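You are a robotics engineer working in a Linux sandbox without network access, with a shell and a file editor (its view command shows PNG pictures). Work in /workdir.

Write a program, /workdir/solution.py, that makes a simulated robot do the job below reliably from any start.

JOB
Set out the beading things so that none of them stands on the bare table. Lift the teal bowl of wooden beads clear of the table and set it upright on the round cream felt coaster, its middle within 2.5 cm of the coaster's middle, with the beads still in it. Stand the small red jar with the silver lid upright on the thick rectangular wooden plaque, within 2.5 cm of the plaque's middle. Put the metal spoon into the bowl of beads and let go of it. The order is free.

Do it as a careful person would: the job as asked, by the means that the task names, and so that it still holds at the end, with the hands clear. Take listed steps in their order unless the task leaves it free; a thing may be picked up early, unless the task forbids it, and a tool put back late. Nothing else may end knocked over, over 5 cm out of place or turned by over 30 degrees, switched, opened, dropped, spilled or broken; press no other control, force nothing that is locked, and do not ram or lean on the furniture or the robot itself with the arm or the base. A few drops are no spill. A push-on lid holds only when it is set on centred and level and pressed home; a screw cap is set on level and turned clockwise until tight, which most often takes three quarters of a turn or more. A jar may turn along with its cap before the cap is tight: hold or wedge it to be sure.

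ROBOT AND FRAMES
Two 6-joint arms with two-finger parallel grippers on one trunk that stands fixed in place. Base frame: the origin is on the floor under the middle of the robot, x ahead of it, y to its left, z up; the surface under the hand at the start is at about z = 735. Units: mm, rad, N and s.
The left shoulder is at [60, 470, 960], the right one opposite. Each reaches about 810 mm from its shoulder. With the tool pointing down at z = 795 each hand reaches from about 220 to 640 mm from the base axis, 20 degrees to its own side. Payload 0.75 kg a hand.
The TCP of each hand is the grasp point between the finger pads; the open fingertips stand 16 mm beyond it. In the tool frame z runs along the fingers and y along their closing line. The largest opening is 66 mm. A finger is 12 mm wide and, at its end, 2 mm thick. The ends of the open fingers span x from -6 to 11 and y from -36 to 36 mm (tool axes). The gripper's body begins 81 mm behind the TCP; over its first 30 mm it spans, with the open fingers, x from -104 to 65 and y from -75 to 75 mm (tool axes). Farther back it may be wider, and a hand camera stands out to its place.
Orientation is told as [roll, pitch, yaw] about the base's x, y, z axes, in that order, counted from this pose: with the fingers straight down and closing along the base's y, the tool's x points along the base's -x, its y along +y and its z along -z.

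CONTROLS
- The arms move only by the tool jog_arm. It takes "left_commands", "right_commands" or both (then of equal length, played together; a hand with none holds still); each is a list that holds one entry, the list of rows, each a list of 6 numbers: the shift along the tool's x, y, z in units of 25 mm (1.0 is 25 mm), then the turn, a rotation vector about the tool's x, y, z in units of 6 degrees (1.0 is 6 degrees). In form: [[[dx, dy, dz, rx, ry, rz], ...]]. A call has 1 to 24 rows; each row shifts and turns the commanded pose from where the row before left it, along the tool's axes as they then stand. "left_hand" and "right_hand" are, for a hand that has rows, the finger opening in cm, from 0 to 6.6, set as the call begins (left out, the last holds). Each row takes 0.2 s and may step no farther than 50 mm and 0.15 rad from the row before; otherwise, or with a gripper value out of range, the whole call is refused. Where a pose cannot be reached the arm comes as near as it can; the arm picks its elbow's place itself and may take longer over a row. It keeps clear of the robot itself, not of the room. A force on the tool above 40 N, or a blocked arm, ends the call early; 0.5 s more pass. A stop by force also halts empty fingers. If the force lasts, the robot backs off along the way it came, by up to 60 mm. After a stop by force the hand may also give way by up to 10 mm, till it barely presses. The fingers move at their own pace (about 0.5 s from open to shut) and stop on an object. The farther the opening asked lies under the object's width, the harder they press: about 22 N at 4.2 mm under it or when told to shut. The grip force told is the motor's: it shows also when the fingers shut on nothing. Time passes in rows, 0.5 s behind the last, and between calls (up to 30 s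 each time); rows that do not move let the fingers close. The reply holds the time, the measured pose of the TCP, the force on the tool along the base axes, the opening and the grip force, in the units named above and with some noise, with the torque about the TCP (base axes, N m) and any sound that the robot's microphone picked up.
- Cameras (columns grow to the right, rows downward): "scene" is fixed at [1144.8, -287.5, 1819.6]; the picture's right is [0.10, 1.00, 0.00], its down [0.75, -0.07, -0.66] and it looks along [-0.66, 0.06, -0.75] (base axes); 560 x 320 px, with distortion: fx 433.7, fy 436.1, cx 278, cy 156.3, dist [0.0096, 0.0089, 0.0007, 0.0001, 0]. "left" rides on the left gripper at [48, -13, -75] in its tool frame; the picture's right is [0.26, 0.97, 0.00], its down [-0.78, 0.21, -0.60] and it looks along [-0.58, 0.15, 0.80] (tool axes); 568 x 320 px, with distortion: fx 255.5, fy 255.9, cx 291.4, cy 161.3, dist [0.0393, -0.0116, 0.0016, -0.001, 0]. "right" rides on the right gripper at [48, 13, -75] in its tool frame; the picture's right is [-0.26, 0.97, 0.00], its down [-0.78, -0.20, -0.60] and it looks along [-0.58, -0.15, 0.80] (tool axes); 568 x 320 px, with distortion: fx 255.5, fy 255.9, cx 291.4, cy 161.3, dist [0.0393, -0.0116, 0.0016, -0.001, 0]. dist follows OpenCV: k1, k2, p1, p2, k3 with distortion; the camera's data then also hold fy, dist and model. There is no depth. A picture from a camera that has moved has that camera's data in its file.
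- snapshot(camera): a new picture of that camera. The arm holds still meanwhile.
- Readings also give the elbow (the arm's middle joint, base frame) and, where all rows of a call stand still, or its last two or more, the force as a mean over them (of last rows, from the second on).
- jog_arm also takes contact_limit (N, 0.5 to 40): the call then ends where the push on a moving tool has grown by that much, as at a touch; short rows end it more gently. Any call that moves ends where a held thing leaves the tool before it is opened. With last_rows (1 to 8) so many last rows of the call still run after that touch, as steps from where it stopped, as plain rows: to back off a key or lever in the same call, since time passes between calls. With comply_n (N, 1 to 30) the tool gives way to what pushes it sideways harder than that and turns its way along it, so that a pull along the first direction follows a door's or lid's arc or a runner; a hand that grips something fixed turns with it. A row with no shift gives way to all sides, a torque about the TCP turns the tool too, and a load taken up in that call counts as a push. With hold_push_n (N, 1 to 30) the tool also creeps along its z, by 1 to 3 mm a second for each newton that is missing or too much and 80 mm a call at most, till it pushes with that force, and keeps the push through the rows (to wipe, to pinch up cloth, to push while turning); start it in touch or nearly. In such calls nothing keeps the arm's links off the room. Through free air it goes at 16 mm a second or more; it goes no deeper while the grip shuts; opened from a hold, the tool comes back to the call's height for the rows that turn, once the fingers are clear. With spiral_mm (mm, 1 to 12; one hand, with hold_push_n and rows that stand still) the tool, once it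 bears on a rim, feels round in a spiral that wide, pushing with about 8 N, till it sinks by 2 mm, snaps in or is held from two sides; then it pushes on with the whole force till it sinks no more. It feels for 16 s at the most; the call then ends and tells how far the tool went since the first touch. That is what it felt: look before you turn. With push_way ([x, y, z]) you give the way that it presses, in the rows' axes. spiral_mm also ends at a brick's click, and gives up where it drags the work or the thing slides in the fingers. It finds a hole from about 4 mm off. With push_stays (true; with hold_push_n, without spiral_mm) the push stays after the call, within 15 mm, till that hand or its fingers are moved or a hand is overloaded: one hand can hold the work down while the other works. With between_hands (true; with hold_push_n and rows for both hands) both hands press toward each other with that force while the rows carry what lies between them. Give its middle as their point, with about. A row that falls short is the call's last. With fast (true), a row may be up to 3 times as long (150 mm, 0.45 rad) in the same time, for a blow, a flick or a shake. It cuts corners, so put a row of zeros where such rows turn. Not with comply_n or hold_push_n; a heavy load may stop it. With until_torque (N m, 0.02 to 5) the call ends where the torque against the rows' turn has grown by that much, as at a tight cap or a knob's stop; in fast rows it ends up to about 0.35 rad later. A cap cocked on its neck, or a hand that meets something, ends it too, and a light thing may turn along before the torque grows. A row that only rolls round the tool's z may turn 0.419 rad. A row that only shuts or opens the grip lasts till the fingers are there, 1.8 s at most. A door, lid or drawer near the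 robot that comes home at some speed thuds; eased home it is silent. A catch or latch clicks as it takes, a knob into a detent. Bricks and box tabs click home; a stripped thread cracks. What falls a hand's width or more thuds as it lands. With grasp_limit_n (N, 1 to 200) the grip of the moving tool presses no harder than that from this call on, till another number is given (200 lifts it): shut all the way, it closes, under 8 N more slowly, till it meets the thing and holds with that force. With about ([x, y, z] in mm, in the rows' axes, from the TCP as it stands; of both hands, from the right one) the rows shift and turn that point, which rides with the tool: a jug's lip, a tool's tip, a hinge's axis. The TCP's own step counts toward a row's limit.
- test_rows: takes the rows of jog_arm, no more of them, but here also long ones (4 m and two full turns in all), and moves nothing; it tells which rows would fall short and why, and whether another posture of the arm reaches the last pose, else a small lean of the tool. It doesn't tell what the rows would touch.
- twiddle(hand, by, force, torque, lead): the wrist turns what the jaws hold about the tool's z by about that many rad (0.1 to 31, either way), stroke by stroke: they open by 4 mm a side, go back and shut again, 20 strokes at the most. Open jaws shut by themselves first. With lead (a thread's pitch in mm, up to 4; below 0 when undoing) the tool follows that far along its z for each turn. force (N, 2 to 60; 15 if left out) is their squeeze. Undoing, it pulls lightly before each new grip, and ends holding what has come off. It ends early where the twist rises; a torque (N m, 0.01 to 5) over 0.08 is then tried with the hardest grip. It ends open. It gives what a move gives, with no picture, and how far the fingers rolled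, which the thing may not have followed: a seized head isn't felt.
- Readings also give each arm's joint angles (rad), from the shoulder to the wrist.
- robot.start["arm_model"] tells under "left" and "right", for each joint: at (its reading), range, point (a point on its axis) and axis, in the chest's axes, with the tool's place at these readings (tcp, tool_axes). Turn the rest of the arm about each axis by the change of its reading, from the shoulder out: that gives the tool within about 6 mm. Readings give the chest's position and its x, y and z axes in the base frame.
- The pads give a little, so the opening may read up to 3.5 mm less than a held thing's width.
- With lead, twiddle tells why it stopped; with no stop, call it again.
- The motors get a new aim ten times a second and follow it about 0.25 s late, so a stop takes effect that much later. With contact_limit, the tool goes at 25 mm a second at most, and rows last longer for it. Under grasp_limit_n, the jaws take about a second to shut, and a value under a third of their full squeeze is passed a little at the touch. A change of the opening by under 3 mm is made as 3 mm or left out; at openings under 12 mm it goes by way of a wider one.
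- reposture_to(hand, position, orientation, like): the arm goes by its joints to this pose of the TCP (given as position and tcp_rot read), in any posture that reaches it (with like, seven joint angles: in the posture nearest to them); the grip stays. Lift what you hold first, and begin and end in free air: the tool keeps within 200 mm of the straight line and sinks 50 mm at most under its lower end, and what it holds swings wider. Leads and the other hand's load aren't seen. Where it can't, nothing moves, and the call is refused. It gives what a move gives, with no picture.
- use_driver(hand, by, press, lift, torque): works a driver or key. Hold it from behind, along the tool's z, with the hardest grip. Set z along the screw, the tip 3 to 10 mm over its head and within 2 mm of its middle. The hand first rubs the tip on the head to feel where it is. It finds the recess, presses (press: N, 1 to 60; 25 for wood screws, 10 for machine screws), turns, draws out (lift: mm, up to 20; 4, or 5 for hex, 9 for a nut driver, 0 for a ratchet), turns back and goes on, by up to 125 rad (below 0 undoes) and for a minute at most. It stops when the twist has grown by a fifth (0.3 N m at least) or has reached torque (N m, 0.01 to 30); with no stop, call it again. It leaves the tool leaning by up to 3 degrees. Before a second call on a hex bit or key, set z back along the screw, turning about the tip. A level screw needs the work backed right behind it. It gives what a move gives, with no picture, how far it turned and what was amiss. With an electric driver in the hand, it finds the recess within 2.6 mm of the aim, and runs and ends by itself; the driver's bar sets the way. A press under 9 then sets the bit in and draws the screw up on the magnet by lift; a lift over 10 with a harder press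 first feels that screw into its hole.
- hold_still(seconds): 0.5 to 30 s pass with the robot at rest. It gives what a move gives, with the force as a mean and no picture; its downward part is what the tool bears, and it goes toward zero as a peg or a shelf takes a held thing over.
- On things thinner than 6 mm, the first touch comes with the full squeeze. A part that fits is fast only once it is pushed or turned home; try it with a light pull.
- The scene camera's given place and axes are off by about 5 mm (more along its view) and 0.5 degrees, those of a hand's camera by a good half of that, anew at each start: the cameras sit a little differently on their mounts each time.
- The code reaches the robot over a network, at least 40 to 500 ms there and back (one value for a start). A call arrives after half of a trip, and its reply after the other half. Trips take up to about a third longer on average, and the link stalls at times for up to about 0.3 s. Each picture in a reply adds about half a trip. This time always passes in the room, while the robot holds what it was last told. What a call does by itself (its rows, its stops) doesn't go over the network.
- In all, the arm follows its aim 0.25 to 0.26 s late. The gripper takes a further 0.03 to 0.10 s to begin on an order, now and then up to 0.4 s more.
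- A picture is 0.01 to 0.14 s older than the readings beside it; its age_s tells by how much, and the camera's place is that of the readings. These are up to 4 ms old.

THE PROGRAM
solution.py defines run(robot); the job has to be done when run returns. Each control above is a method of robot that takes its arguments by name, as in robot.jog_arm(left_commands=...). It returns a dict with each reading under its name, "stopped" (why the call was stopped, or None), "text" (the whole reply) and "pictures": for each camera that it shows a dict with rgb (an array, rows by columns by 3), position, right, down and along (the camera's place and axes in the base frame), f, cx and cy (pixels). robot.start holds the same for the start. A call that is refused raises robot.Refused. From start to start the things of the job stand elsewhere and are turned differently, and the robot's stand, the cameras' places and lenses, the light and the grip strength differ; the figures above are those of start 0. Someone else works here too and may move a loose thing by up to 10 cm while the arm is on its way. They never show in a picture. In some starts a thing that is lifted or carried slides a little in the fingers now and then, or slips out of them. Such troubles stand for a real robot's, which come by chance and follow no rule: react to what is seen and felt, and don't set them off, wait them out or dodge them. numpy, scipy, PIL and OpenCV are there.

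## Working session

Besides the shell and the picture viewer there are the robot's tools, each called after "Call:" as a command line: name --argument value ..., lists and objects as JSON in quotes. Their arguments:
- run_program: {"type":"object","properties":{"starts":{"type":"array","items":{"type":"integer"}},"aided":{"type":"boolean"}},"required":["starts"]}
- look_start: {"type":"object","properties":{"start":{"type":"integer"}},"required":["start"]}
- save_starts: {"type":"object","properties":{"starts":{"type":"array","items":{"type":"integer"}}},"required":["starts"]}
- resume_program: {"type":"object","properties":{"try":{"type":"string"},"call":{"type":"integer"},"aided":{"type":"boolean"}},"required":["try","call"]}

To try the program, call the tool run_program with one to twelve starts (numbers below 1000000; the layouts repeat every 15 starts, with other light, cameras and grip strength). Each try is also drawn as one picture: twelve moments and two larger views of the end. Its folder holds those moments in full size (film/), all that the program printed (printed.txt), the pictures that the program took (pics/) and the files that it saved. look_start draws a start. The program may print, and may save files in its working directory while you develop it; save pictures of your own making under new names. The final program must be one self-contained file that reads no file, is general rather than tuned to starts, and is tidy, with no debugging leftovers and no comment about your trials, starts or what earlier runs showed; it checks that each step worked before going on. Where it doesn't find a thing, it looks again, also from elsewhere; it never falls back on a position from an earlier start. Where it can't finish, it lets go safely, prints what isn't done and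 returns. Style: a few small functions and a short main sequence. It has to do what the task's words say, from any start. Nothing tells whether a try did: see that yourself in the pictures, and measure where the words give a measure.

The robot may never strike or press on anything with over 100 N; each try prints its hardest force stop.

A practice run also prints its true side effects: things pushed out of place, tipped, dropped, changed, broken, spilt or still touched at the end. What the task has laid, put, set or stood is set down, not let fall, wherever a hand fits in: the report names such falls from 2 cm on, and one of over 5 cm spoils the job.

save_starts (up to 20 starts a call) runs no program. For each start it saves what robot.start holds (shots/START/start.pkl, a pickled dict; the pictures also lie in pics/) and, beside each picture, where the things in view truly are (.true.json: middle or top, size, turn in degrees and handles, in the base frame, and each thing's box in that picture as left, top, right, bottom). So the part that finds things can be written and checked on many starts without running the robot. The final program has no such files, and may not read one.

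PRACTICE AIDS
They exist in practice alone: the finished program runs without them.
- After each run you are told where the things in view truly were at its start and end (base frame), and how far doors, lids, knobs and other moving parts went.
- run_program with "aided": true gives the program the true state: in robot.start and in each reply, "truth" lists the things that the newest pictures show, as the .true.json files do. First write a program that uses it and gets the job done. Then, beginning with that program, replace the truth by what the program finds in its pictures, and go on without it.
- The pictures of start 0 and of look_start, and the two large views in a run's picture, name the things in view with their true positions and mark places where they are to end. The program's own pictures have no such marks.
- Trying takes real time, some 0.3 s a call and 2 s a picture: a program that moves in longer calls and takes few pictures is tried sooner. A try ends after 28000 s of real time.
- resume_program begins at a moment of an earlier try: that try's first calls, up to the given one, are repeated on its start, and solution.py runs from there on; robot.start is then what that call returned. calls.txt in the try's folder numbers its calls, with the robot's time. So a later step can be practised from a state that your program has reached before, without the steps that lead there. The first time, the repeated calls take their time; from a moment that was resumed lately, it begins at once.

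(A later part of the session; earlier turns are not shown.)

```bash
cd /workdir; cat dev/p2_plan.py
```

```text
# ---------------------------------------------------------------- planning

# Upright cylinders (radius, height) that enclose each thing. "handle" is the spoon's end on the bowl's rim.
BULK = {
    "jar": [(27, 66)], "bowl": [(70, 56)], "coaster": [(50, 12)], "plaque": [(72, 16)], "spoon": [(70, 14)],
    "handle": [(28, 82)], "caddy": [(160, 162), (145, 225), (50, 385)],
}
# Balls (x, y, z, radius) that enclose the hand, in tool axes.
FINGERS = [(0, s * y, z, r) for s in (-1, 1) for y, z, r in ((30, -5, 10), (40, -35, 17), (50, -65, 22))]
BODY = ([(x, y, -101, 22) for x in (-15, 15) for y in (-55, 0, 55)]
        + [(48, 0, -90, 27), (-50, 0, -105, 32), (-80, 0, -110, 32), (0, 0, -150, 42), (0, 0, -200, 48)])


def tool_axes(poses):
    angles = np.asarray(poses, float)[..., [5, 3, 4]]
    turn = Rotation.from_euler("ZXY", angles.reshape(-1, 3)).as_matrix()
    return turn.reshape(angles.shape[:-1] + (3, 3)) * [-1, 1, -1]


def shifted(poses, shift):
    return poses + np.concatenate([shift, np.zeros_like(shift)], -1)


def raised(poses, height):
    return shifted(poses, np.array([0.0, 0.0, height]))


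def backed(poses, distance):
    """The poses drawn back along the fingers."""
    return shifted(poses, -distance * tool_axes(poses)[..., 2])


def viewpoint(poses, place, height):
    """The poses raised, and turned about the wrist so that the hand's camera has the thing at the place in view."""
    wrist = backed(raised(poses, height), 200)
    x, y, z = np.moveaxis(place[:3] + [0, 0, 20] - wrist[..., :3], -1, 0)
    cos, sin = np.cos(poses[..., 5]), np.sin(poses[..., 5])
    wrist[..., 3] = np.arctan2(y * cos - x * sin, -z)
    wrist[..., 4] = rad(7) - np.arctan2(x * cos + y * sin, np.hypot(y * cos - x * sin, z))
    aimed = backed(wrist, -200)
    aimed[..., 2] = poses[..., 2] + height
    return aimed


# A hand pose in a thing's own axes, a handicap against choosing it, the fingers' opening and the range of widths held.
Grip = namedtuple("Grip", "pose handicap opening held")
# How each thing is handled. rest: its (x, y, z, tip) on its base; balls: its bulk in its own axes.
Handling = namedtuple("Handling", "base grips rest balls")
HANDLING = {
    "jar": Handling(
        "plaque",
        [Grip(backed(np.array([0, 0, 55, 0, pitch, 0]), -15), 8 * (pitch + 0.2) ** 2, 66, (42, 56))
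         for pitch in rad(np.arange(-45, 1, 7.5))],
        (0, 0, 16, 0), [(0, 0, 22, 30), (0, 0, 45, 30)]),
    "bowl": Handling(
        "coaster",
        [Grip(np.array([0, -s * 64, 43, s * rad(16), pitch, 0]), 12 * pitch ** 2, 50, (1.5, 9))
         for s in (-1, 1) for pitch in rad([-24, -12, 0, 12, 24])],
        (0, 0, 12, 0), [(42 * np.cos(a), 42 * np.sin(a), 32, 32) for a in rad(np.arange(0, 360, 45))]),
    "spoon": Handling(
        "bowl",  # the lower finger of a rolled hand is set nearer, to get under the stem
        [Grip(backed(np.array([x, 8 * roll * np.cos(yaw), 0, roll, pitch, yaw]), 16),
              25 * roll ** 2 + 4 * pitch ** 2 + abs(x + 18) / 25 + yaw / 6, 32, (0.8, 14))
         for x in (-28, -18, -8, 2) for roll in rad(np.arange(-40, 41, 8))
         for pitch in rad(np.arange(-54, 55, 9)) for yaw in (0, np.pi)],
        (-25, 0, 38, rad(22)), [(x, 0, 10, 14) for x in (-58, -20, 20, 56)]),
}
YAWS = rad(np.arange(0, 360, 15))
INFEASIBLE = 1000.0
# Shut fingertips set into the spoon's head, to draw it nearer.
DRAGS = [Grip(backed(np.array([46, 0, 7, 0, pitch, yaw]), 9), 4 * pitch ** 2, 0, None)
         for pitch in rad([-54, -45, -36, -27, 27, 36, 45, 54]) for yaw in YAWS]
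RANDOM = np.random.default_rng(0)
CARRY, HOVER = 54.0, 38.0  # heights of a load over the table and over its goal
NEAR, FAR = 58.0, 110.0  # how far the hand is raised to look
Plan = namedtuple("Plan", "cost name side grip pick_yaw put_yaw spot")


def free_spots(name, places):
    """Places in the middle of the table that are well away from the other things."""
    spots = np.array([(x, y, TABLE, 0) for x, y in grid(np.array([400.0, 0.0]), 100, 350, 50)])
    return spots[clearance(spots[:, None, :3], 85, without(places, name)) > 0]


def holding(place, yaws, grips, rest=(0, 0, 0, 0)):
    """Hand poses [yaw, grip] that hold a thing at a place, or at its rest on a base at that place."""
    grips = np.array(grips, float).reshape(-1, 6)
    turn = Rotation.from_euler("z", np.reshape(yaws, (-1, 1))).as_matrix()
    tip = Rotation.from_euler("y", rest[3]).as_matrix()
    points = place[:3] + np.einsum("nij,gj->ngi", turn, grips[:, :3] @ tip.T + rest[:3])
    axes = (turn @ tip)[:, None] @ tool_axes(grips) * [-1, 1, -1]
    angles = Rotation.from_matrix(axes.reshape(-1, 3, 3)).as_euler("ZXY")[:, [1, 2, 0]]
    return np.concatenate([points, angles.reshape(points.shape)], -1)


def posture(side, poses, axes):
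    """Elbow, wrist and the slack to each of the arm's limits (below zero: beyond it)."""
    fingers = axes[..., 2]
    wrist = poses[..., :3] - 200 * fingers
    arm = wrist - SHOULDER[side]
    out, rise = np.hypot(arm[..., 0], arm[..., 1]), arm[..., 2]
    span = np.hypot(out, rise)
    slope = np.arctan2(rise, out) + np.arccos(np.clip((306 ** 2 + span ** 2 - 300 ** 2) / (612 * span), -1, 1))
    elbow = SHOULDER[side] + 306 * np.dstack([np.cos(slope) * arm[..., 0] / out, np.cos(slope) * arm[..., 1] / out,
                                              np.sin(slope)]).reshape(wrist.shape)
    forearm = (wrist - elbow) / np.linalg.norm(wrist - elbow, axis=-1, keepdims=True)
    hinge = np.cross(forearm, fingers)
    level = (hinge[..., 1] * arm[..., 0] - hinge[..., 0] * arm[..., 1]) / out
    bend = np.arctan2(level, (forearm * fingers).sum(-1))
    spin = np.arctan2((hinge * axes[..., 0]).sum(-1), (hinge * axes[..., 1]).sum(-1))
    reach = np.where(rise < 46, 302 + np.sqrt(np.maximum(300 ** 2 - (rise - 46) ** 2, 0)),
                     np.sqrt(np.maximum(604 ** 2 - rise ** 2, 0)))
    slack = [np.maximum(reach - out - 13, 0) / 9, (reach - out - 13) / 14, (out - 150) / 25, (bend - 0.25) / 0.12,
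             (2.1 - bend) / 0.1, np.minimum((2.9 - abs(spin)) / 0.12, 4.5 - abs(spin))]
    return elbow, wrist, slack


def clearance(centres, radii, places, floor=False):
    """Least gap between balls [..., ball] and the things, the robot's platform and maybe the table."""
    x, y, z = np.moveaxis(centres, -1, 0)
    gaps = [np.hypot(np.maximum(x - 160, 0), np.maximum(z - 833, 0))]
    if floor:
        gaps.append(z - TABLE)
    for name, place in places.items():
        off = np.hypot(x - place[0], y - place[1])
        gaps += [np.hypot(np.maximum(off - r, 0), np.maximum(z - place[2] - h, 0)) for r, h in BULK[name]]
    return (np.min(gaps, axis=0) - radii).min(-1)


def strain(side, poses, places, touched=(), load=()):
    """Cost of each pose: it grows near the arm's limits and near things that are not to be touched."""
    axes = tool_axes(poses)
    elbow, wrist, slack = posture(side, poses, axes)
    others = {name: place for name, place in places.items() if name not in touched}
    for balls, things, floor in ((FINGERS + list(load), others, False), (BODY, places, True)):
        balls = np.array(balls, float)
        centres = poses[..., None, :3] + np.einsum("...ij,bj->...bi", axes, balls[:, :3])
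        slack.append((clearance(centres, balls[:, 3], things, floor) - 4) / 14)
    slack.append((clearance(np.linspace(elbow, wrist, 5, axis=-2), 45, places) - 4) / 20)
    least = np.min(slack, axis=0)
    return 5 * np.exp(-np.maximum(slack, 0)).sum(0) + (least < 0) * INFEASIBLE * (1 - least)


def load_balls(plan):
    """The held thing's bulk in tool axes."""
    pose = plan.grip.pose
    return [(*(tool_axes(pose).T @ (ball[:3] - pose[:3])), ball[3]) for ball in HANDLING[plan.name].balls]


def without(places, *names):
    return {name: place for name, place in places.items() if name not in names}


def pick_costs(side, name, grips, places):
    """The yaws at which the thing can be taken, and the cost [yaw, grip] of that."""
    yaws = places[name][3:] if name == "spoon" else YAWS
    poses = holding(places[name], yaws, grips)
    stages = np.array([poses, raised(poses, NEAR), *(viewpoint(poses, places[name], d) for d in (NEAR, FAR))])
    return yaws, strain(side, stages, places, touched=(name, "coaster", "plaque")).max(0)


def put_costs(side, name, grips, places, spot=None):
    """The cost [yaw, grip] of setting the thing on its base, or at a spot on the table."""
    base = HANDLING[name].base
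    place, rest = (places[base], HANDLING[name].rest) if spot is None else (spot, (0, 0, 0, 0))
    poses = holding(place, YAWS, grips, rest)
    stages = np.array([poses, raised(poses, NEAR), viewpoint(poses, place, NEAR)])
    costs = strain(side, stages, without(places, name, "handle"), touched=(base,) * (spot is None)).max(0)
    if base == "bowl" and spot is None:  # fingers that lean far would meet its rim
        costs += 2 * INFEASIBLE * (np.hypot(1.4 * poses[..., 3], poses[..., 4]) > rad(43))
    return costs


def choose(name, places, spots=(None,), whim=0.0):
    """The cheapest way to bring the thing to its base, or to one of the spots. A whim varies the choice."""
    grips = HANDLING[name].grips
    poses, plans = np.array([grip.pose for grip in grips]), []
    for side in SHOULDER:
        yaws, picks = pick_costs(side, name, poses, places)
        picks += [grip.handicap for grip in grips] + whim * RANDOM.random(picks.shape)
        fit = np.argsort(picks.min(0))[:120 // len(spots) + 8]
        for spot in spots:
            puts = put_costs(side, name, poses[fit], places, spot)
            costs = picks.min(0)[fit] + puts.min(0)
            best = costs.argmin()
            further = 0 if spot is None else apart(spot, places.get(HANDLING[name].base, spot)) / 100
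            plans.append(Plan(costs[best] + further, name, side, grips[fit[best]], yaws[picks[:, fit[best]].argmin()],
                              YAWS[puts[:, best].argmin()], spot))
    return min(plans, key=lambda plan: plan.cost)


def drawn(poses):
    """The poses at the end of a drag: drawn back level, and more upright."""
    way = tool_axes(poses)[..., 2] * [1, 1, 0]
    return shifted(poses, -90 * way / np.linalg.norm(way, axis=-1, keepdims=True)) * [1, 1, 1, 1, 0.6, 1]


def choose_drag(places, whim):
    """The cheapest way to draw the spoon nearer."""
    spoon, poses, plans = places["spoon"], [grip.pose for grip in DRAGS], []
    for side in SHOULDER:
        ends = strain(side, drawn(holding(spoon, spoon[3], poses)), without(places, "spoon"))
        costs = np.maximum(pick_costs(side, "spoon", poses, places)[1], ends)[0]
        costs += [grip.handicap for grip in DRAGS] + whim * RANDOM.random(len(DRAGS))
        plans.append(Plan(costs.min(), "spoon", side, DRAGS[costs.argmin()], None, None, spoon))
    return min(plans, key=lambda plan: plan.cost)


def polar(side, pose, order="XYZ"):
    """A pose as seen from the shoulder: bearing, distance, height and three angles."""
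    x, y = pose[:2] - SHOULDER[side][:2]
    bearing = np.arctan2(y, x)
    turn = Rotation.from_euler("ZXY", [pose[5] - bearing, pose[3], pose[4]])
    return np.r_[bearing, np.hypot(x, y), pose[2], turn.as_euler(order)]


def between(side, start, goal, count, detour=(0, 0, 0), keep_level=False):
    """Poses from start to goal that swing round the shoulder, with a detour in bearing, distance and height."""
    order, share = "ZXY" if keep_level else "XYZ", np.linspace(0, 1, count + 1)[:, None]
    path = (1 - share) * polar(side, start, order) + share * polar(side, goal, order)
    bearing, distance, z = (path[:, :3] + np.minimum(1, 4 * np.minimum(share, 1 - share)) * detour).T
    yaw, roll, pitch = Rotation.from_euler(order, path[:, 3:]).as_euler("ZXY").T
    x, y = SHOULDER[side][:2]
    return np.c_[x + distance * np.cos(bearing), y + distance * np.sin(bearing), z, roll, pitch, yaw + bearing]


def route(side, start, goal, places, load=None):
    """The easiest free path. A load, given by its plan, is kept low, so that it cannot fall far."""
    detours = np.array([(swing, out, up) for swing in (0, -0.25, 0.25) for out in (0, -50, 50, -100, 100, -160)
                        for up in (0, 20, 45, 90, 140)])
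    keep_level = load is not None and load.name != "spoon"
    paths = np.array([between(side, start, goal, 16, detour, keep_level) for detour in detours])
    if load:
        costs = strain(side, paths[:, 1:-1], without(places, load.name, "handle"), load=load_balls(load))
    else:
        costs = strain(side, paths[:, 1:-1], places)
    fuss = abs(detours - [0, 0, 0 if load else 20]) @ [6, 0.015, 0.15 if load else 0.01]
    return paths[(costs.max(1) + costs.mean(1) + fuss).argmin()]
```

```bash
cd /workdir; cat dev/p3_job.py; cat dev/p9_dev.py; cat dev/build.py
```

```text
# ---------------------------------------------------------------- acting

DRAG_OVER = 18
PARTNER = {"plaque": "jar", "jar": "plaque", "bowl": "coaster", "coaster": "bowl"}


class Trouble(Exception):
    """A step did not go as planned: look again and start it anew."""


class Arm:
    def __init__(self, robot, side):
        self.robot, self.side, self.reading = robot, side, robot.start
        out = np.sign(SHOULDER[side][1])
        self.home = np.r_[330, out * 446, 1070, 0, rad(-25), out * rad(-20)]
        self.lookout = np.r_[330, out * 170, 1070, 0, rad(5), out * rad(-20)]

    @property
    def pose(self):
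        yaw, roll, pitch = Rotation.from_euler("xyz", self.reading[self.side + "_tcp_rot"]).as_euler("ZXY")
        return np.r_[self.reading[self.side + "_position"], roll, pitch, yaw]

    @property
    def width(self):
        return self.reading[self.side + "_grip_width"]

    def holds(self, grip):
        return grip.held[0] < self.width < grip.held[1] and self.reading[self.side + "_grip_force"] > 8

    def jog(self, rows, **options):
        try:
            self.reading = self.robot.jog_arm(**{self.side + "_commands": [rows.tolist()]}, **options)
        except self.robot.Refused as refusal:
            raise Trouble(refusal)
        if self.reading["stopped"]:
            raise Trouble(self.reading["stopped"])

    def grip(self, opening):
        """Sets the fingers. A stop by force halts them, so that is tried again."""
        for _ in range(3):
            with suppress(Trouble):
                return self.jog(np.zeros((4, 6)), **{self.side + "_hand": opening / 10})
        raise Trouble("the fingers do not move")

    def follow(self, path, pace=20, **options):
        """Runs through the poses, at up to pace mm a row."""
        poses = [self.pose]
        for goal in path:
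            change = abs(polar(self.side, goal) - polar(self.side, poses[-1]))
            count = max(np.linalg.norm((goal - poses[-1])[:3]) / pace, (change[0] + change[3:].sum()) / 0.13)
            poses.extend(between(self.side, poses[-1], goal, int(count) + 1)[1:])
        axes = tool_axes(poses)
        inward = axes[:-1].transpose(0, 2, 1)
        rows = np.hstack([np.einsum("nij,nj->ni", inward, np.diff(poses, axis=0)[:, :3]) / 25,
                          Rotation.from_matrix(inward @ axes[1:]).as_rotvec() / rad(6)])
        for part in np.array_split(rows, (len(rows) + 23) // 24):
            self.jog(part, **options)

    def move(self, goal, within):
        """Goes to a near pose, and makes up for what the joints' friction swallows."""
        for _ in range(4):
            if np.linalg.norm((goal - self.pose)[:3]) < within:
                return
            self.follow([goal], 12)
        if np.linalg.norm((goal - self.pose)[:3]) > within + 8:
            raise Trouble("the hand did not arrive")

    def travel(self, goal, places, load=None, within=10):
        if np.linalg.norm((goal - self.pose)[:3]) > within:
            self.follow(route(self.side, self.pose, goal, places, load)[1:], 20 if load else 35)
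            self.move(goal, within)

    def step(self, over, rise):
        """A short step up or down that also steers the hand over a pose."""
        error = np.r_[(over - self.pose)[:2], 0, wrap(over - self.pose)[3:]]
        self.follow([raised(self.pose + 0.4 * error, rise)])

    def lower(self, goal, beyond):
        """Steps down over the goal till something bears the hand, or it is that far beyond the goal."""
        heights, forces = [self.pose[2]], []
        while heights[-1] > goal[2] - beyond and len(heights) < 60:
            self.step(goal, -3)
            heights.append(self.pose[2])
            if heights[0] - heights[-1] > 4 or len(heights) > 9:  # the joints' slack is taken up
                forces.append(self.reading[self.side + "_wrist_force"][2])
                steps, push = (3, 7) if heights[-1] < goal[2] + 8 else (8, 14)
                stalled = len(forces) > steps and heights[-1 - steps] - heights[-1] < 0.8 * steps
                if stalled or forces[-1] > np.median(forces) + push:
                    break
        log("lower", np.round(np.array(heights[-7:]) - goal[2], 1), np.array(forces[-5:]), np.median(forces), len(heights))  # DEV

    def withdraw(self):
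        """Rises straight up till the fingers are above the things."""
        start = self.pose
        for _ in range(24):
            if self.pose[2] < TABLE + 110:
                self.step(start, 7)

    def view(self):
        picture = self.robot.snapshot(camera=self.side)["pictures"][self.side]
        return View(picture, backed(self.pose, -16)[:3])


class Room:
    """Where the things are, as far as the cameras have shown."""

    def __init__(self, robot):
        self.robot, self.arms = robot, {side: Arm(robot, side) for side in SHOULDER}
        self.places, self.scene = {}, View(robot.start["pictures"]["scene"])
        self.offset, self.offsets = np.zeros(4), []  # from the scene camera's reckoning to a hand's; all seen so far
        self.refuted = {name: [] for name in LOOKS}  # places at which a close look did not show the thing
        self.setbacks, self.spoon_yaw = 0, None

    def paired(self, name, within):
        """True if the jar or the bowl stands on its base, or if the base bears it, within that distance."""
        partner = self.places.get(PARTNER.get(name))
        return name in self.places and partner is not None and apart(self.places[name], partner) < within

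    def undone(self):
        return [name for name in HANDLING if not ("handle" in self.places if name == "spoon" else self.paired(name, 17))]

    def missing(self, names):
        return [name for name in names if name not in self.places]

    def search(self, view, name):
        """The best place of a thing in a view, on the table or on its base, and its score."""
        spots = grid(self.places[name], 128, 128, 4) if name in self.places else WORKTOP
        if view.fingertips is not None:
            spots = spots[np.hypot(*(spots - view.fingertips[:2]).T) < 430]
        others = without(self.places, name, "handle")
        for other, place in without(others, PARTNER.get(name)).items():
            spots = spots[np.hypot(*(spots - place[:2]).T) > BULK[other][0][0] - 5]
        if name == "spoon":
            view = view.blanked((place, *cylinder) for other, place in others.items() for cylinder in BULK[other][:2])
        place, score = view.find(LOOKS[name], spots, self.places[name][2] if name in self.places else TABLE)
        if place is not None and name in ("jar", "bowl"):
            on_base = PARTNER[name] in self.places and apart(place, self.places[PARTNER[name]]) < 55
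            place, score = view.near(name, np.r_[place[:2], TABLE + HANDLING[name].rest[2] * on_base, 0], 24)
        log("search", name, place, round(score, 2))  # DEV
        return place, score

    def note(self, view, names):
        """Finds the things in a view. A known one counts as moved only where it shows clearly better elsewhere."""
        moved = False
        for name in names:
            look, known = LOOKS[name], self.places.get(name)
            place, score = self.search(view, name)
            doubted = place is None or any(apart(place, spot) < 30 for spot in self.refuted[name])
            if known is None and score > look.least * (1.1 if doubted else max(0.8, 1 - 0.04 * self.setbacks)):
                self.places[name] = place
            elif known is not None and score > max(look.least, view.match(look, np.r_[known, 0, 0][None])[0] + 0.15):
                turned = name == "spoon" and abs(wrap(place - known)[3]) > 0.2
                if turned or apart(place, known) > (40 if self.paired(name, 17) else 10):
                    self.forget(name)
                    self.places[name], moved = place, True
        return moved

    def forget(self, name):
        self.places = without(self.places, name, "handle" if name == "bowl" else name)

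    def glance(self, *names):
        """Takes a scene picture. True if one of the things has moved."""
        picture = self.robot.snapshot(camera="scene")["pictures"]["scene"]
        self.scene = View({**picture, "position": picture["position"] + self.offset[:3]})
        return self.note(self.scene, names)

    def sight(self, arm, name, place, reach):
        """The thing's place as the hand's camera shows it, within reach of where it is expected."""
        found, score = arm.view().near(name, place, reach)
        log("sight", name, found, round(score, 2))  # DEV
        if score < LOOKS[name].faint:
            self.forget(name)
            self.refuted[name].append(place)
            raise Trouble(f"the {name} is not where it should be")
        return found

    def align(self, offset):
        """Takes another offset of the scene camera's reckoning, and shifts all places along."""
        step = (offset - self.offset) * [1, 1, 0, 0]
        self.places = {name: place + step for name, place in self.places.items()}
        self.offset = self.offset + step

    def park(self):
        for arm in self.arms.values():
            arm.withdraw()
            if arm.width < 60:
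                arm.grip(66)
            arm.travel(arm.home, self.places, within=25)

    def look_around(self, names):
        """Looks with the hands' cameras for what the scene camera does not show clearly."""
        left, right = self.arms.values()
        for arm, pose in ((left, left.home), (left, left.lookout), (right, right.lookout), (right, right.home)):
            if self.missing(names) and (pose is arm.lookout or names == ["caddy"]):
                arm.travel(pose + [0, 0, 0, 0, 0, 0.4 * np.sin(2 * self.setbacks)], self.places, within=25)
                scenes = [self.scene]
                self.glance(*self.missing(names))
                sought = self.missing(names)
                self.note(arm.view(), sought)
                for name in set(sought) & set(self.places):  # even a faint trace in a scene picture is more exact
                    traces = [scene.near(name, self.places[name], 48) for scene in (*scenes, self.scene)]
                    place, score = max(traces, key=lambda trace: trace[1])
                    log("trace", name, place, round(score, 2))  # DEV
                    if score > LOOKS[name].faint:
                        self.places[name] = place
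                self.park()

    def peek(self):
        """Looks into the bowl from above for the spoon, which hides some of the beads."""
        bowl = self.places["bowl"]
        plan = choose("bowl", self.places, [bowl], whim=self.setbacks)
        arm = self.arms[plan.side]
        arm.travel(viewpoint(holding(bowl, plan.pick_yaw, plan.grip.pose)[0, 0], bowl, FAR), self.places)
        view = arm.view()
        place, score = view.near("bowl", bowl, 36)
        log("peek", round(score, 2), None if place is None else view.covered_beads(place))  # DEV
        if score > LOOKS["bowl"].faint and view.covered_beads(place) > 150:
            self.places["handle"] = bowl - 70 * np.r_[np.cos(self.spoon_yaw), np.sin(self.spoon_yaw), 0, 0]
        self.park()

    def survey(self):
        """With the hands out of the way, looks for all things."""
        if self.offsets:
            self.align(np.mean(self.offsets, axis=0))
        self.park()
        self.glance(*self.missing(["caddy"]))
        self.look_around(["caddy"])
        self.note(self.scene, PARTNER)
        self.look_around(PARTNER)
        if "handle" not in self.places:
            self.note(self.scene, ["spoon"])
        if self.spoon_yaw is not None and self.missing(["bowl", "spoon", "handle"]) == ["spoon", "handle"]:
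            self.peek()
        if "handle" not in self.places:
            self.look_around(["spoon"])


def best_plan(room, name):
    """The way to the thing's base; or to a free spot, if it covers that base or the move is easier in two grips."""
    places, base = room.places, HANDLING[name].base
    covers = name != "spoon" and apart(places[name], places[base]) < BULK[name][0][0] + 45
    plan, spots = choose(name, places, whim=room.setbacks), free_spots(name, places)
    if (covers or plan.cost > 12) and len(spots):
        first = choose(name, places, spots, whim=room.setbacks)
        second = choose(name, {**places, name: np.r_[first.spot[:3], first.put_yaw]})
        if covers or first.cost + second.cost + 3 < plan.cost:
            plan = first
    if name == "spoon" and plan.cost > DRAG_OVER:
        plan = min(plan, choose_drag(places, room.setbacks), key=lambda plan: plan.cost)
    log("plan", plan.name, plan.side, round(plan.cost, 1), plan.grip.pose[:3], np.degrees([*plan.grip.pose[3:], plan.pick_yaw or 0, plan.put_yaw or 0]), plan.spot, "off", room.offset)  # DEV
    return plan


def prepare(room):
    """Plans the next move, and makes it exact by a close look at the base with the hand that is to do it."""
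    limit = INFEASIBLE * (1.5 if room.setbacks else 1)
    plans = (best_plan(room, name) for name in room.undone() if not room.missing([name, HANDLING[name].base]))
    plan = next((plan for plan in plans if plan.cost < limit), None)
    if plan is None:
        raise Trouble("what is left is out of sight or out of reach")
    if plan.spot is None:
        arm, (place, pose) = room.arms[plan.side], goal_of(plan, room.places)
        arm.travel(viewpoint(pose, place, NEAR), room.places)
        room.align(room.offset + room.sight(arm, HANDLING[plan.name].base, place, 42) - place)
        room.offsets.append(room.offset)
        if strain(plan.side, raised(goal_of(plan, room.places)[1], HOVER), {}) > limit:
            raise Trouble("the base is farther off than it seemed")
    return plan


def goal_of(plan, places):
    """The place on which the thing is to be set, and the hand's pose that does so."""
    handling = HANDLING[plan.name]
    place, rest = (places[handling.base], handling.rest) if plan.spot is None else (plan.spot, (0, 0, 0, 0))
    return place, holding(place, plan.put_yaw, plan.grip.pose, rest)[0, 0]


def take(room, arm, plan):
    """Closes in on the thing under the hand's camera and grips it. Returns the hand's pose."""
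    name, place = plan.name, room.places[plan.name]

    def pose():
        return holding(place, place[3] if name == "spoon" else plan.pick_yaw, plan.grip.pose)[0, 0]

    arm.travel(viewpoint(pose(), place, FAR), room.places)
    place = room.sight(arm, name, place, 48)
    room.offsets.append(room.offset + np.clip(place - room.places[name], -20, 20))
    arm.move(viewpoint(pose(), place, NEAR), within=6)
    place = room.sight(arm, name, place, 18)
    arm.grip(plan.grip.opening)
    arm.move(raised(pose(), NEAR), within=6)
    if name == "spoon":
        tilt = abs(np.sin(plan.grip.pose[3]))
        arm.lower(raised(pose(), (plan.grip.opening / 2 + 5) * tilt), 18)  # till the lower finger meets the table
        if plan.grip.held:
            arm.grip(plan.grip.opening - 18)
            arm.step(arm.pose, 2 - 12 * tilt)
    else:
        arm.lower(pose(), -1.5)
        if arm.pose[2] > pose()[2] + 20:
            raise Trouble(f"the fingers have landed on the {name}")
    log("grasp", name, pose(), arm.pose - pose())  # DEV
    arm.grip(0)
    return pose()


def deliver(room, arm, plan):
    """Lifts the gripped thing, carries it over its goal and sets it down."""
    name = plan.name

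    def check_grip():
        if not arm.holds(plan.grip):
            raise Trouble(f"the {name} is not in the fingers")

    check_grip()
    arm.move(raised(arm.pose, CARRY), within=6)
    for _ in range(3):
        check_grip()
        pose = goal_of(plan, room.places)[1]
        arm.travel(raised(pose, HOVER), room.places, plan, within=5)
        if not room.glance(HANDLING[name].base):
            break
    check_grip()
    arm.lower(pose, 3 if name == "spoon" and plan.spot is None else 12)
    log("put", name, pose, arm.pose - pose)  # DEV


def put_back(room, arm, plan, pose):
    """After a mishap, sets what the hand still holds down where it was taken, or else where it is."""
    with suppress(Trouble):
        if apart(arm.pose, pose) > 30:
            arm.travel(raised(pose, HOVER), room.places, plan)
    with suppress(Trouble):
        arm.lower(np.r_[arm.pose[:2], pose[2], arm.pose[3:]], 12)


def transfer(room, plan):
    """Moves a thing as planned, lets go of it and looks where it came to rest."""
    name, arm = plan.name, room.arms[plan.side]
    pose = take(room, arm, plan)
    try:
        deliver(room, arm, plan)
    except Trouble:
        if arm.width > 0.8 and arm.pose[2] > pose[2] + 20:
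            put_back(room, arm, plan, pose)
        raise
    finally:
        room.forget(name)
        if name == "spoon":
            room.spoon_yaw = plan.put_yaw if plan.spot is None else None
        if arm.width > 0.8:
            arm.grip(plan.grip.opening)
    arm.withdraw()
    if name != "spoon":
        place = goal_of(plan, room.places)[0]
        place = np.r_[place[:2], TABLE + HANDLING[name].rest[2] * (plan.spot is None), plan.put_yaw]
        arm.move(viewpoint(arm.pose, place, 15), within=15)
        room.places[name] = room.sight(arm, name, place, 36)


def drag(room, plan):
    """Draws the spoon over the table toward the robot, bearing lightly on its head."""
    arm = room.arms[plan.side]
    take(room, arm, plan)
    room.forget("spoon")
    arm.follow([drawn(arm.pose)], 6, hold_push_n=3, push_way=(-tool_axes(arm.pose)[2]).tolist())


def run(robot):
    room = Room(robot)
    room.note(room.scene, ["caddy", *PARTNER])
    for _ in range(14):
        try:
            room.survey()
            if not room.undone():
                return
            plan = prepare(room)
            (transfer if plan.grip.held else drag)(room, plan)
        except Trouble as trouble:
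            print("Trying again:", trouble)
            room.setbacks += 1
    with suppress(Trouble):
        room.park()
    print("Not done:", ", ".join(room.undone()))


# ---- development hooks
import json, time as _time
_LOG, _TRUTH, _PICS = [], {}, []
_NM = {'wood bead bowl': 'bowl', 'bead jar': 'jar', 'wool coaster': 'coaster', 'wooden plaque': 'plaque', 'bead spoon': 'spoon', 'turning tool caddy basket': 'caddy'}
np.set_printoptions(precision=2, suppress=True, linewidth=250)


def log(*words):
    extra = ''
    if words[0] in ('sight', 'search', 'trace') and words[2] is not None and words[1] in _TRUTH:
        t = _TRUTH[words[1]]
        extra = f" err {np.round(words[2][:2] - t['centre'][:2], 1)} z {words[2][2] - t.get('foot_top_z', [735])[0]:.1f} tyaw {t.get('yaw')}"
    print(*words, extra)


class _Proxy:
    def __init__(self, robot):
        self._robot, self.start, self.Refused, self.n, self.last = robot, robot.start, robot.Refused, 0, robot.start
        if 'scene' not in (robot.start.get('pictures') or {}):
            self.start = {**robot.start, 'pictures': robot.snapshot(camera='scene')['pictures']}
        self._see(robot.start)

    def _see(self, reply):
        for t in reply.get('truth') or []:
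            if t['name'] in _NM:
                n = _NM[t['name']]
                old = _TRUTH.get(n)
                if old and np.hypot(*np.subtract(t['centre'], old['centre'])[:2]) > 25 and not any(
                        self.last.get(s + '_grip_force', 0) > 8 or reply.get(s + '_grip_force', 0) > 8 for s in ('left', 'right')):
                    print('MOVED', n, old['centre'], t['centre'], old.get('yaw'), t.get('yaw'))
                _TRUTH[n] = t
        return reply

    def snapshot(self, camera):
        self.n += 1
        reply = self._see(self._robot.snapshot(camera=camera))
        _PICS.append(dict(n=self.n, camera=camera, truth=dict(_TRUTH), seen=[_NM[t['name']] for t in reply.get('truth') or [] if t['name'] in _NM],
                          reading={k: v for k, v in self.last.items() if k.endswith(('position', 'tcp_rot', 'width', 'grip_force'))}))
        print(f"#{self.n} snap {camera}", {k: (*[int(x) for x in v['centre']], v.get('tilt')) for k, v in _TRUTH.items() if k != 'caddy'} if camera == 'scene' else '')
        return reply

    def jog_arm(self, **kw):
        self.n += 1
        reply = self.last = self._see(self._robot.jog_arm(**kw))
        s = 'left' if 'left_commands' in kw else 'right'
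        held = ''
        if reply[s + '_grip_force'] > 8:
            p = np.array(reply[s + '_position'])
            near = min((k for k in ('jar', 'bowl', 'spoon') if k in _TRUTH), key=lambda k: np.linalg.norm(_TRUTH[k]['centre'] - p), default=None)
            if near:
                R = Rotation.from_euler('xyz', reply[s + '_tcp_rot']).as_matrix() * [-1, 1, -1]
                held = f"HELD {near} {np.round(R.T @ (_TRUTH[near]['centre'] - p))} tilt {_TRUTH[near].get('tilt')}"
        sound = [f'{k}={v}' for k, v in reply.items() if 'sound' in k or 'hear' in k]
        print(f"  #{self.n} {s[0]} t{reply['clock']} n{len(kw[s + '_commands'][0])}", reply[s + '_position'], np.degrees(reply[s + '_tcp_rot']).round().astype(int),
              'F', reply[s + '_wrist_force'], 'w', reply[s + '_grip_width'], reply[s + '_grip_force'], held, *sound, 'STOP ' + reply['stopped'] if reply['stopped'] else '')
        return reply


_run = run
_init = Room.__init__


def _seeded(self, robot):
    _init(self, robot)
    if robot.start.get('clock', 0) > 5 and _SEED:
        robot.snapshot('scene')
        for n, z in (('jar', 751), ('plaque', 735), ('bowl', 747), ('coaster', 735)):
            self.places[n] = np.r_[_TRUTH[n]['centre'][:2], z, rad(_TRUTH[n].get('yaw', 0))]


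_SEED = True
Room.__init__ = _seeded


def run(robot):
    try:
        _run(_Proxy(robot))
    finally:
        json.dump(_PICS, open('pics.json', 'w'), default=lambda o: np.asarray(o).tolist())
    print('.')
import sys
final = len(sys.argv) > 1
s = ''.join(open(f'/workdir/dev/{p}.py').read() for p in ('p0_head', 'p1_vision', 'p2_plan', 'p3_job'))
if final: s = ''.join(l for l in s.splitlines(True) if not l.rstrip().endswith('# DEV'))
else: s += open('/workdir/dev/p9_dev.py').read()
open('/workdir/solution.py', 'w').write(s)
print(len(s.splitlines()), 'lines')
```

```bash
cd /workdir; cat tmp/sm.py tmp/lg.py tmp/pv.py tmp/ed.py; ls runs/024_start104; python tmp/sm.py 024
```

```text
# one-screen summary of runs: sm.py PREFIX
import sys,glob,re,json,numpy as np
for d in sorted(glob.glob(f'/workdir/runs/{sys.argv[1]}*'),key=lambda d:int(d.split('start')[-1])):
    L=[l.rstrip() for l in open(d+'/printed.txt') if l.strip()]; n=0; out=[]; fmax=0; last=None
    for l in L:
        m=re.match(r'\s*#(\d+)',l)
        if m: n=int(m.group(1))
        l=re.sub(r' +',' ',l).replace('[ ','[').replace(' ]',']').replace(', ',',')
        w=l.split()
        if l.startswith('plan'): 
            x=f"{w[1]}/{w[2][0]}{float(w[3]):.0f}"+('' if 'None' in l else '*')
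            if out and out[-1].startswith('\n  '+w[1]) and out[-1].count(' ')==2: out.pop()
            out.append('\n  '+x)
        elif l.startswith('sight'):
            m=re.search(r'\] ([-\d.]+) ?(err (\[.*?\]))?',l); out.append(f"{w[1][:2]}:{m.group(1) if m else 'none'}"+(str(np.round([float(v) for v in m.group(3)[1:-1].split()]).astype(int).tolist()).replace(' ','') if m and m.group(3) else ''))
        elif l.startswith(('grasp','put')): out.append(f"{w[0]}{float(re.findall(r'\[(.*?)\]',l)[1].split()[2]):+.0f}")
        elif l.startswith('peek'): out.append('peek:'+w[-1])
        elif l.startswith('trace'): out.append('trace:'+w[1]+l[l.index(']')+1:l.index(' z ') if ' z ' in l else None] if ']' in l else 'trace:none')
        elif l.startswith(('Trying','Not done','Trace','MOVED')): out.append(f'<<{n} {l[:110]}>>')
        elif 'sound' in l: out.append(f'<<{n} {l[l.index("sound"):][:60]}>>')
        m=re.search(r' F \[(.*?)\]',l)
        if m: fmax=max(fmax,np.linalg.norm([float(v) for v in m.group(1).split(',')]))
        if 'snap scene' in l: last=l
    T=eval(last[last.index('{'):]) if last and '{' in last else {}
    e=lambda a,b: f"{np.hypot(T[a][0]-T[b][0],T[a][1]-T[b][1]):.0f}" if a in T and b in T else '?'
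    print(d.split('/')[-1],f"calls {n} Fmax {fmax:.0f} jar {e('jar','plaque')} bowl {e('bowl','coaster')} spoon {e('spoon','bowl')}",*out)
import sys,re,glob
# usage: lg.py RUN [from to]  : condensed; with range: full lines
d=glob.glob(f'/workdir/runs/{sys.argv[1]}')[0]; L=[l.rstrip() for l in open(d+'/printed.txt') if l.strip()]
n=0
for l in L:
    m=re.match(r'\s*#(\d+)',l)
    if m: n=int(m.group(1))
    l=re.sub(r'np\.float64\(([-\d.]+?\.\d\d)\d*\)',r'\1',l); l=re.sub(r' +',' ',l).replace('[ ','[').replace(' ]',']').replace(', ',',')
    if len(sys.argv)>3:
        if int(sys.argv[2])<=n<=int(sys.argv[3]) and not l.startswith('search'): print(l[:200])
    elif not l.startswith((' #','#','search')) or 'STOP' in l or 'sound' in l: print(n,l[:200])
import sys,glob,json,os
from dev import *
def pics(run):
    d=glob.glob(f'/workdir/runs/{run}')[0]; M=json.load(open(d+'/pics.json')); F=[f for f in sorted(glob.glob(d+'/pics/*.png')) if not os.path.basename(f).startswith('000')]
    out={}
    for m,f in zip(M,F):
        assert m['camera'] in f
        c={k:(np.array(v) if isinstance(v,list) else v) for k,v in json.load(open(f[:-4]+'.json')).items()}; m['pic']=c; m['file']=f; out[m['n']]=m
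    return out
def rgb(m): m['pic']['rgb']=np.ascontiguousarray(cv2.imread(m['file'])[:,:,::-1]); return m['pic']
if __name__=='__main__':
    ims=[]; k=float(sys.argv[1])
    for a in sys.argv[2:]:
        r,ns=a.split(':'); P=pics(r)
        for n in ns.split(','):
            im=cv2.resize(rgb(P[int(n)])['rgb'],None,fx=k,fy=k,interpolation=cv2.INTER_AREA); cv2.putText(im,f'{r} {n}',(3,14),0,.5,(255,255,0),1); ims.append(im)
    grid(ims,int(1420//ims[0].shape[1]))
V,P,J,D=[f'/workdir/dev/{p}.py' for p in ('p1_vision','p2_plan','p3_job','p9_dev')]
def sub(f,a,b,n=1):
    s=open(f).read(); assert s.count(a)>=1,(f,a); assert n==0 or s.count(a)==n,(f,a,s.count(a)); open(f,'w').write(s.replace(a,b))
calls.txt
film
film.png
pics
pics.json
printed.txt
solution.py
024_start100 calls 336 Fmax 30 jar 4 bowl 18 spoon 25 trace:spoon 1.08 err [5.7 -11.1] 
  jar/r2 pl:0.98[-2,-6] ja:0.97[4,-1] ja:1.02[3,-3] grasp+1 put+2 ja:0.85[2,-2] 
  bowl/r0 co:0.86[-1,-9] bo:1.02[-2,-6] bo:0.98[-2,-6] grasp+1 put+16 bo:0.85[5,-2] 
  spoon/l6* sp:1.37[6,-18] sp:1.3[4,-19] grasp+2 put+2 
  spoon/r1 bo:0.85[-2,4] sp:1.43[1,4] sp:1.4[0,-2] grasp+0 put-3 peek:44 <<330 Trying again: what is left is out of sight or out of reach>> peek:469
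024_start101 calls 249 Fmax 35 jar 7 bowl 5 spoon 23 
  jar/r1 pl:0.99[-5,-2] ja:0.96[1,-1] <<9 MOVED jar [423.0,-335.0,768.0] [362.0,-348.0,768.0] 83.0 82.0>> ja:none <<12 Trying again: the jar is not where it should be>> 
  jar/r2 pl:1.1[-6,-5] ja:0.92[-5,-1] ja:0.99[-3,-2] grasp+1 put-3 ja:0.77[1,-1] 
  bowl/l1 co:0.86[-1,-4] bo:1.09[-5,-10] bo:1.04[-9,0] grasp+1 put+3 bo:0.79[0,-2] 
  spoon/l15 bo:0.96[-3,-3] sp:1.33[-2,-16] sp:1.27[-1,-11] grasp+5 put+8 peek:445
024_start102 calls 316 Fmax 28 jar 3 bowl 23 spoon 36 
  jar/r2 pl:1.05[-7,-2] ja:0.89[-2,4] ja:0.99[1,2] grasp+1 put+27 ja:0.71[1,-4] 
  bowl/r0 co:0.98[-5,-7] bo:1.17[6,-11] bo:1.03[8,-12] grasp-0 <<112 Trying again: stopped in row 15 (right hand): the held thing left the tool; the commanded pose is now the meas>> 
  bowl/r1 co:0.89[-5,-3] bo:0.96[-2,-6] bo:0.94[1,-5] grasp-3 put-4 bo:0.87[-1,-1] 
  spoon/r4 bo:0.98[-4,-8] sp:1.36[-3,-12] sp:1.35[-2,-7] grasp+6 <<231 Trying again: stopped in row 1 (right hand): the held thing left the tool; the commanded pose is now the measu>> 
  spoon/r3 bo:0.93[-7,-8] sp:1.39[-4,-7] sp:1.34[-3,-1] grasp+4 put-5 peek:562
024_start103 calls 243 Fmax 30 jar 5 bowl 11 spoon 31 
  jar/r3 pl:1.16[1,0] ja:0.96[1,6] ja:0.97[1,4] grasp-1 put-4 ja:0.93[6,0] 
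  bowl/l1 co:0.85[5,-8] bo:1.16[-10,-6] bo:1.08[-12,-6] grasp+1 put+5 bo:0.74[4,-6] 
  spoon/l3 bo:0.69[3,1] sp:1.46[1,-11] sp:1.48[1,-6] grasp-1 put+2 peek:471
024_start104 calls 399 Fmax 22 jar 169 bowl 4 spoon 307 
  jar/r2 pl:1.07[4,0] ja:0.87[5,2] ja:1.02[4,4] grasp-0 <<38 Trying again: stopped in row 13 (right hand): the held thing left the tool; the commanded pose is now the meas>> 
  jar/r2 pl:1.11[4,-3] ja:0.41[-13,15] <<46 Trying again: the jar is not where it should be>> 
  jar/r2 pl:1.09[7,2] ja:0.41[5,1] <<53 Trying again: the jar is not where it should be>> 
  jar/r2 pl:1.09[4,-2] ja:0.4[-2,12] <<63 Trying again: the jar is not where it should be>> 
  jar/r2 pl:1.1[5,2] ja:0.43[-9,16] <<80 Trying again: the jar is not where it should be>> 
  jar/r2 pl:1.05[5,-2] ja:0.44[1,20] <<99 Trying again: the jar is not where it should be>> 
  jar/r3 pl:1.08[7,5] ja:0.39[3,21] <<118 Trying again: the jar is not where it should be>> 
  jar/r2 pl:1.12[7,4] ja:0.55[-2,11] ja:0.66[-6,7] grasp+1 <<152 Trying again: the jar is not in the fingers>> 
  jar/r3 pl:1.13[2,3] ja:0.39[-3,17] <<174 Trying again: the jar is not where it should be>> 
  bowl/r2 co:0.83[2,-7] bo:0.93[-2,3] bo:0.96[0,3] grasp-2 <<228 Trying again: stopped in row 8 (right hand): the held thing left the tool; the commanded pose is now the measu>> 
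  bowl/r1 co:0.85[4,5] bo:1.18[1,5] bo:1.02[0,4] grasp-1 put-4 bo:0.96[0,4] 
  jar/r3 pl:1.13[2,3] ja:0.49[2,6] <<336 Trying again: the jar is not where it should be>> 
  jar/r4 pl:1.06[6,4] ja:0.5[3,7] ja:0.47[2,20] <<348 Trying again: the jar is not where it should be>> 
  jar/r3 pl:1.09[0,-1] ja:0.6[-7,10] ja:0.58[-4,10] grasp-1 <<388 Trying again: stopped in row 5 (right hand): the held thing left the tool; the commanded pose is now the measu>> <<399 Not done: jar,spoon>>
024_start105 calls 231 Fmax 24 jar 12 bowl 12 spoon 20 
  jar/r1 pl:1.01[3,0] ja:0.93[2,-2] <<9 MOVED jar [460.0,-418.0,768.0] [487.0,-444.0,768.0] 44.0 45.0>> <<10 MOVED jar [487.0,-444.0,768.0] [506.0,-461.0,768.0] 45.0 46.0>> ja:0.95[-4,0] grasp+0 put-0 ja:0.87[3,-2] 
  bowl/r1 co:0.82[-6,-5] bo:1.0[0,-4] bo:0.95[-2,-2] grasp-1 put-4 bo:0.86[0,-3] 
  spoon/r2 bo:0.91[-2,0] sp:1.21[-4,0] sp:1.27[-3,2] grasp+0 put-4 peek:707
024_start106 calls 210 Fmax 29 jar 4 bowl 9 spoon 343 
  jar/r1 pl:1.18[0,-2] ja:0.82[0,-4] ja:0.95[-2,-2] grasp-2 put+1 ja:0.66[3,-2] 
  bowl/r0 co:0.9[-8,-9] bo:1.12[-2,-9] bo:1.01[-4,-4] grasp-1 put+2 bo:0.96[-9,-5] 
  spoon/r4 bo:1.07[-3,-6] sp:1.4[-7,-4] sp:1.45[4,2] <<153 MOVED spoon [568.0,-46.0,742.0] [566.0,48.0,742.0] 5.0 -29.0>> grasp+6 <<178 Trying again: the spoon is not in the fingers>> 
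  spoon/r2073* <<200 Trying again: what is left is out of sight or out of reach>> 
  spoon/r2073* <<201 Trying again: what is left is out of sight or out of reach>> 
  spoon/r2074* <<202 Trying again: what is left is out of sight or out of reach>> 
  spoon/r2075* <<203 Trying again: what is left is out of sight or out of reach>> 
  spoon/r2076* <<204 Trying again: what is left is out of sight or out of reach>> 
  spoon/r2077* <<205 Trying again: what is left is out of sight or out of reach>> 
  spoon/r2077* <<206 Trying again: what is left is out of sight or out of reach>> 
  spoon/r2076* <<207 Trying again: what is left is out of sight or out of reach>> 
  spoon/r2074* <<208 Trying again: what is left is out of sight or out of reach>> 
  spoon/r2077* <<209 Trying again: what is left is out of sight or out of reach>> 
  spoon/r2073* <<210 Trying again: what is left is out of sight or out of reach>> <<210 Not done: spoon>>
024_start107 calls 308 Fmax 28 jar 4 bowl 9 spoon 22 
  jar/r1 pl:1.03[1,2] ja:0.78[-4,-5] ja:0.81[-4,-4] grasp-1 put+33 ja:0.65[6,0] 
  bowl/r0 co:0.86[-2,-3] bo:1.04[1,1] bo:0.95[0,0] grasp+0 put-2 bo:0.94[0,0] 
  spoon/r8 bo:1.04[3,3] sp:1.35[-2,-10] sp:1.36[-4,-2] grasp+4 <<179 Trying again: stopped in row 5 (right hand): the held thing left the tool; the commanded pose is now the measu>> 
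  spoon/r8 bo:1.01[0,0] sp:1.47[2,-6] sp:1.47[2,-4] grasp+1 put-2 peek:0 <<290 Trying again: what is left is out of sight or out of reach>> peek:0 trace:none 
  spoon/l5334 <<300 Trying again: what is left is out of sight or out of reach>> 
  spoon/l5336 <<301 Trying again: what is left is out of sight or out of reach>> 
  spoon/l5336 <<302 Trying again: what is left is out of sight or out of reach>> 
  spoon/l5336 <<303 Trying again: what is left is out of sight or out of reach>> 
  spoon/l5339 <<304 Trying again: what is left is out of sight or out of reach>> 
  spoon/l5336 <<305 Trying again: what is left is out of sight or out of reach>> 
  spoon/l5340 <<306 Trying again: what is left is out of sight or out of reach>> 
  spoon/l5336 <<307 Trying again: what is left is out of sight or out of reach>> 
  spoon/l5340 <<308 Trying again: what is left is out of sight or out of reach>> <<308 Not done: spoon>>
```

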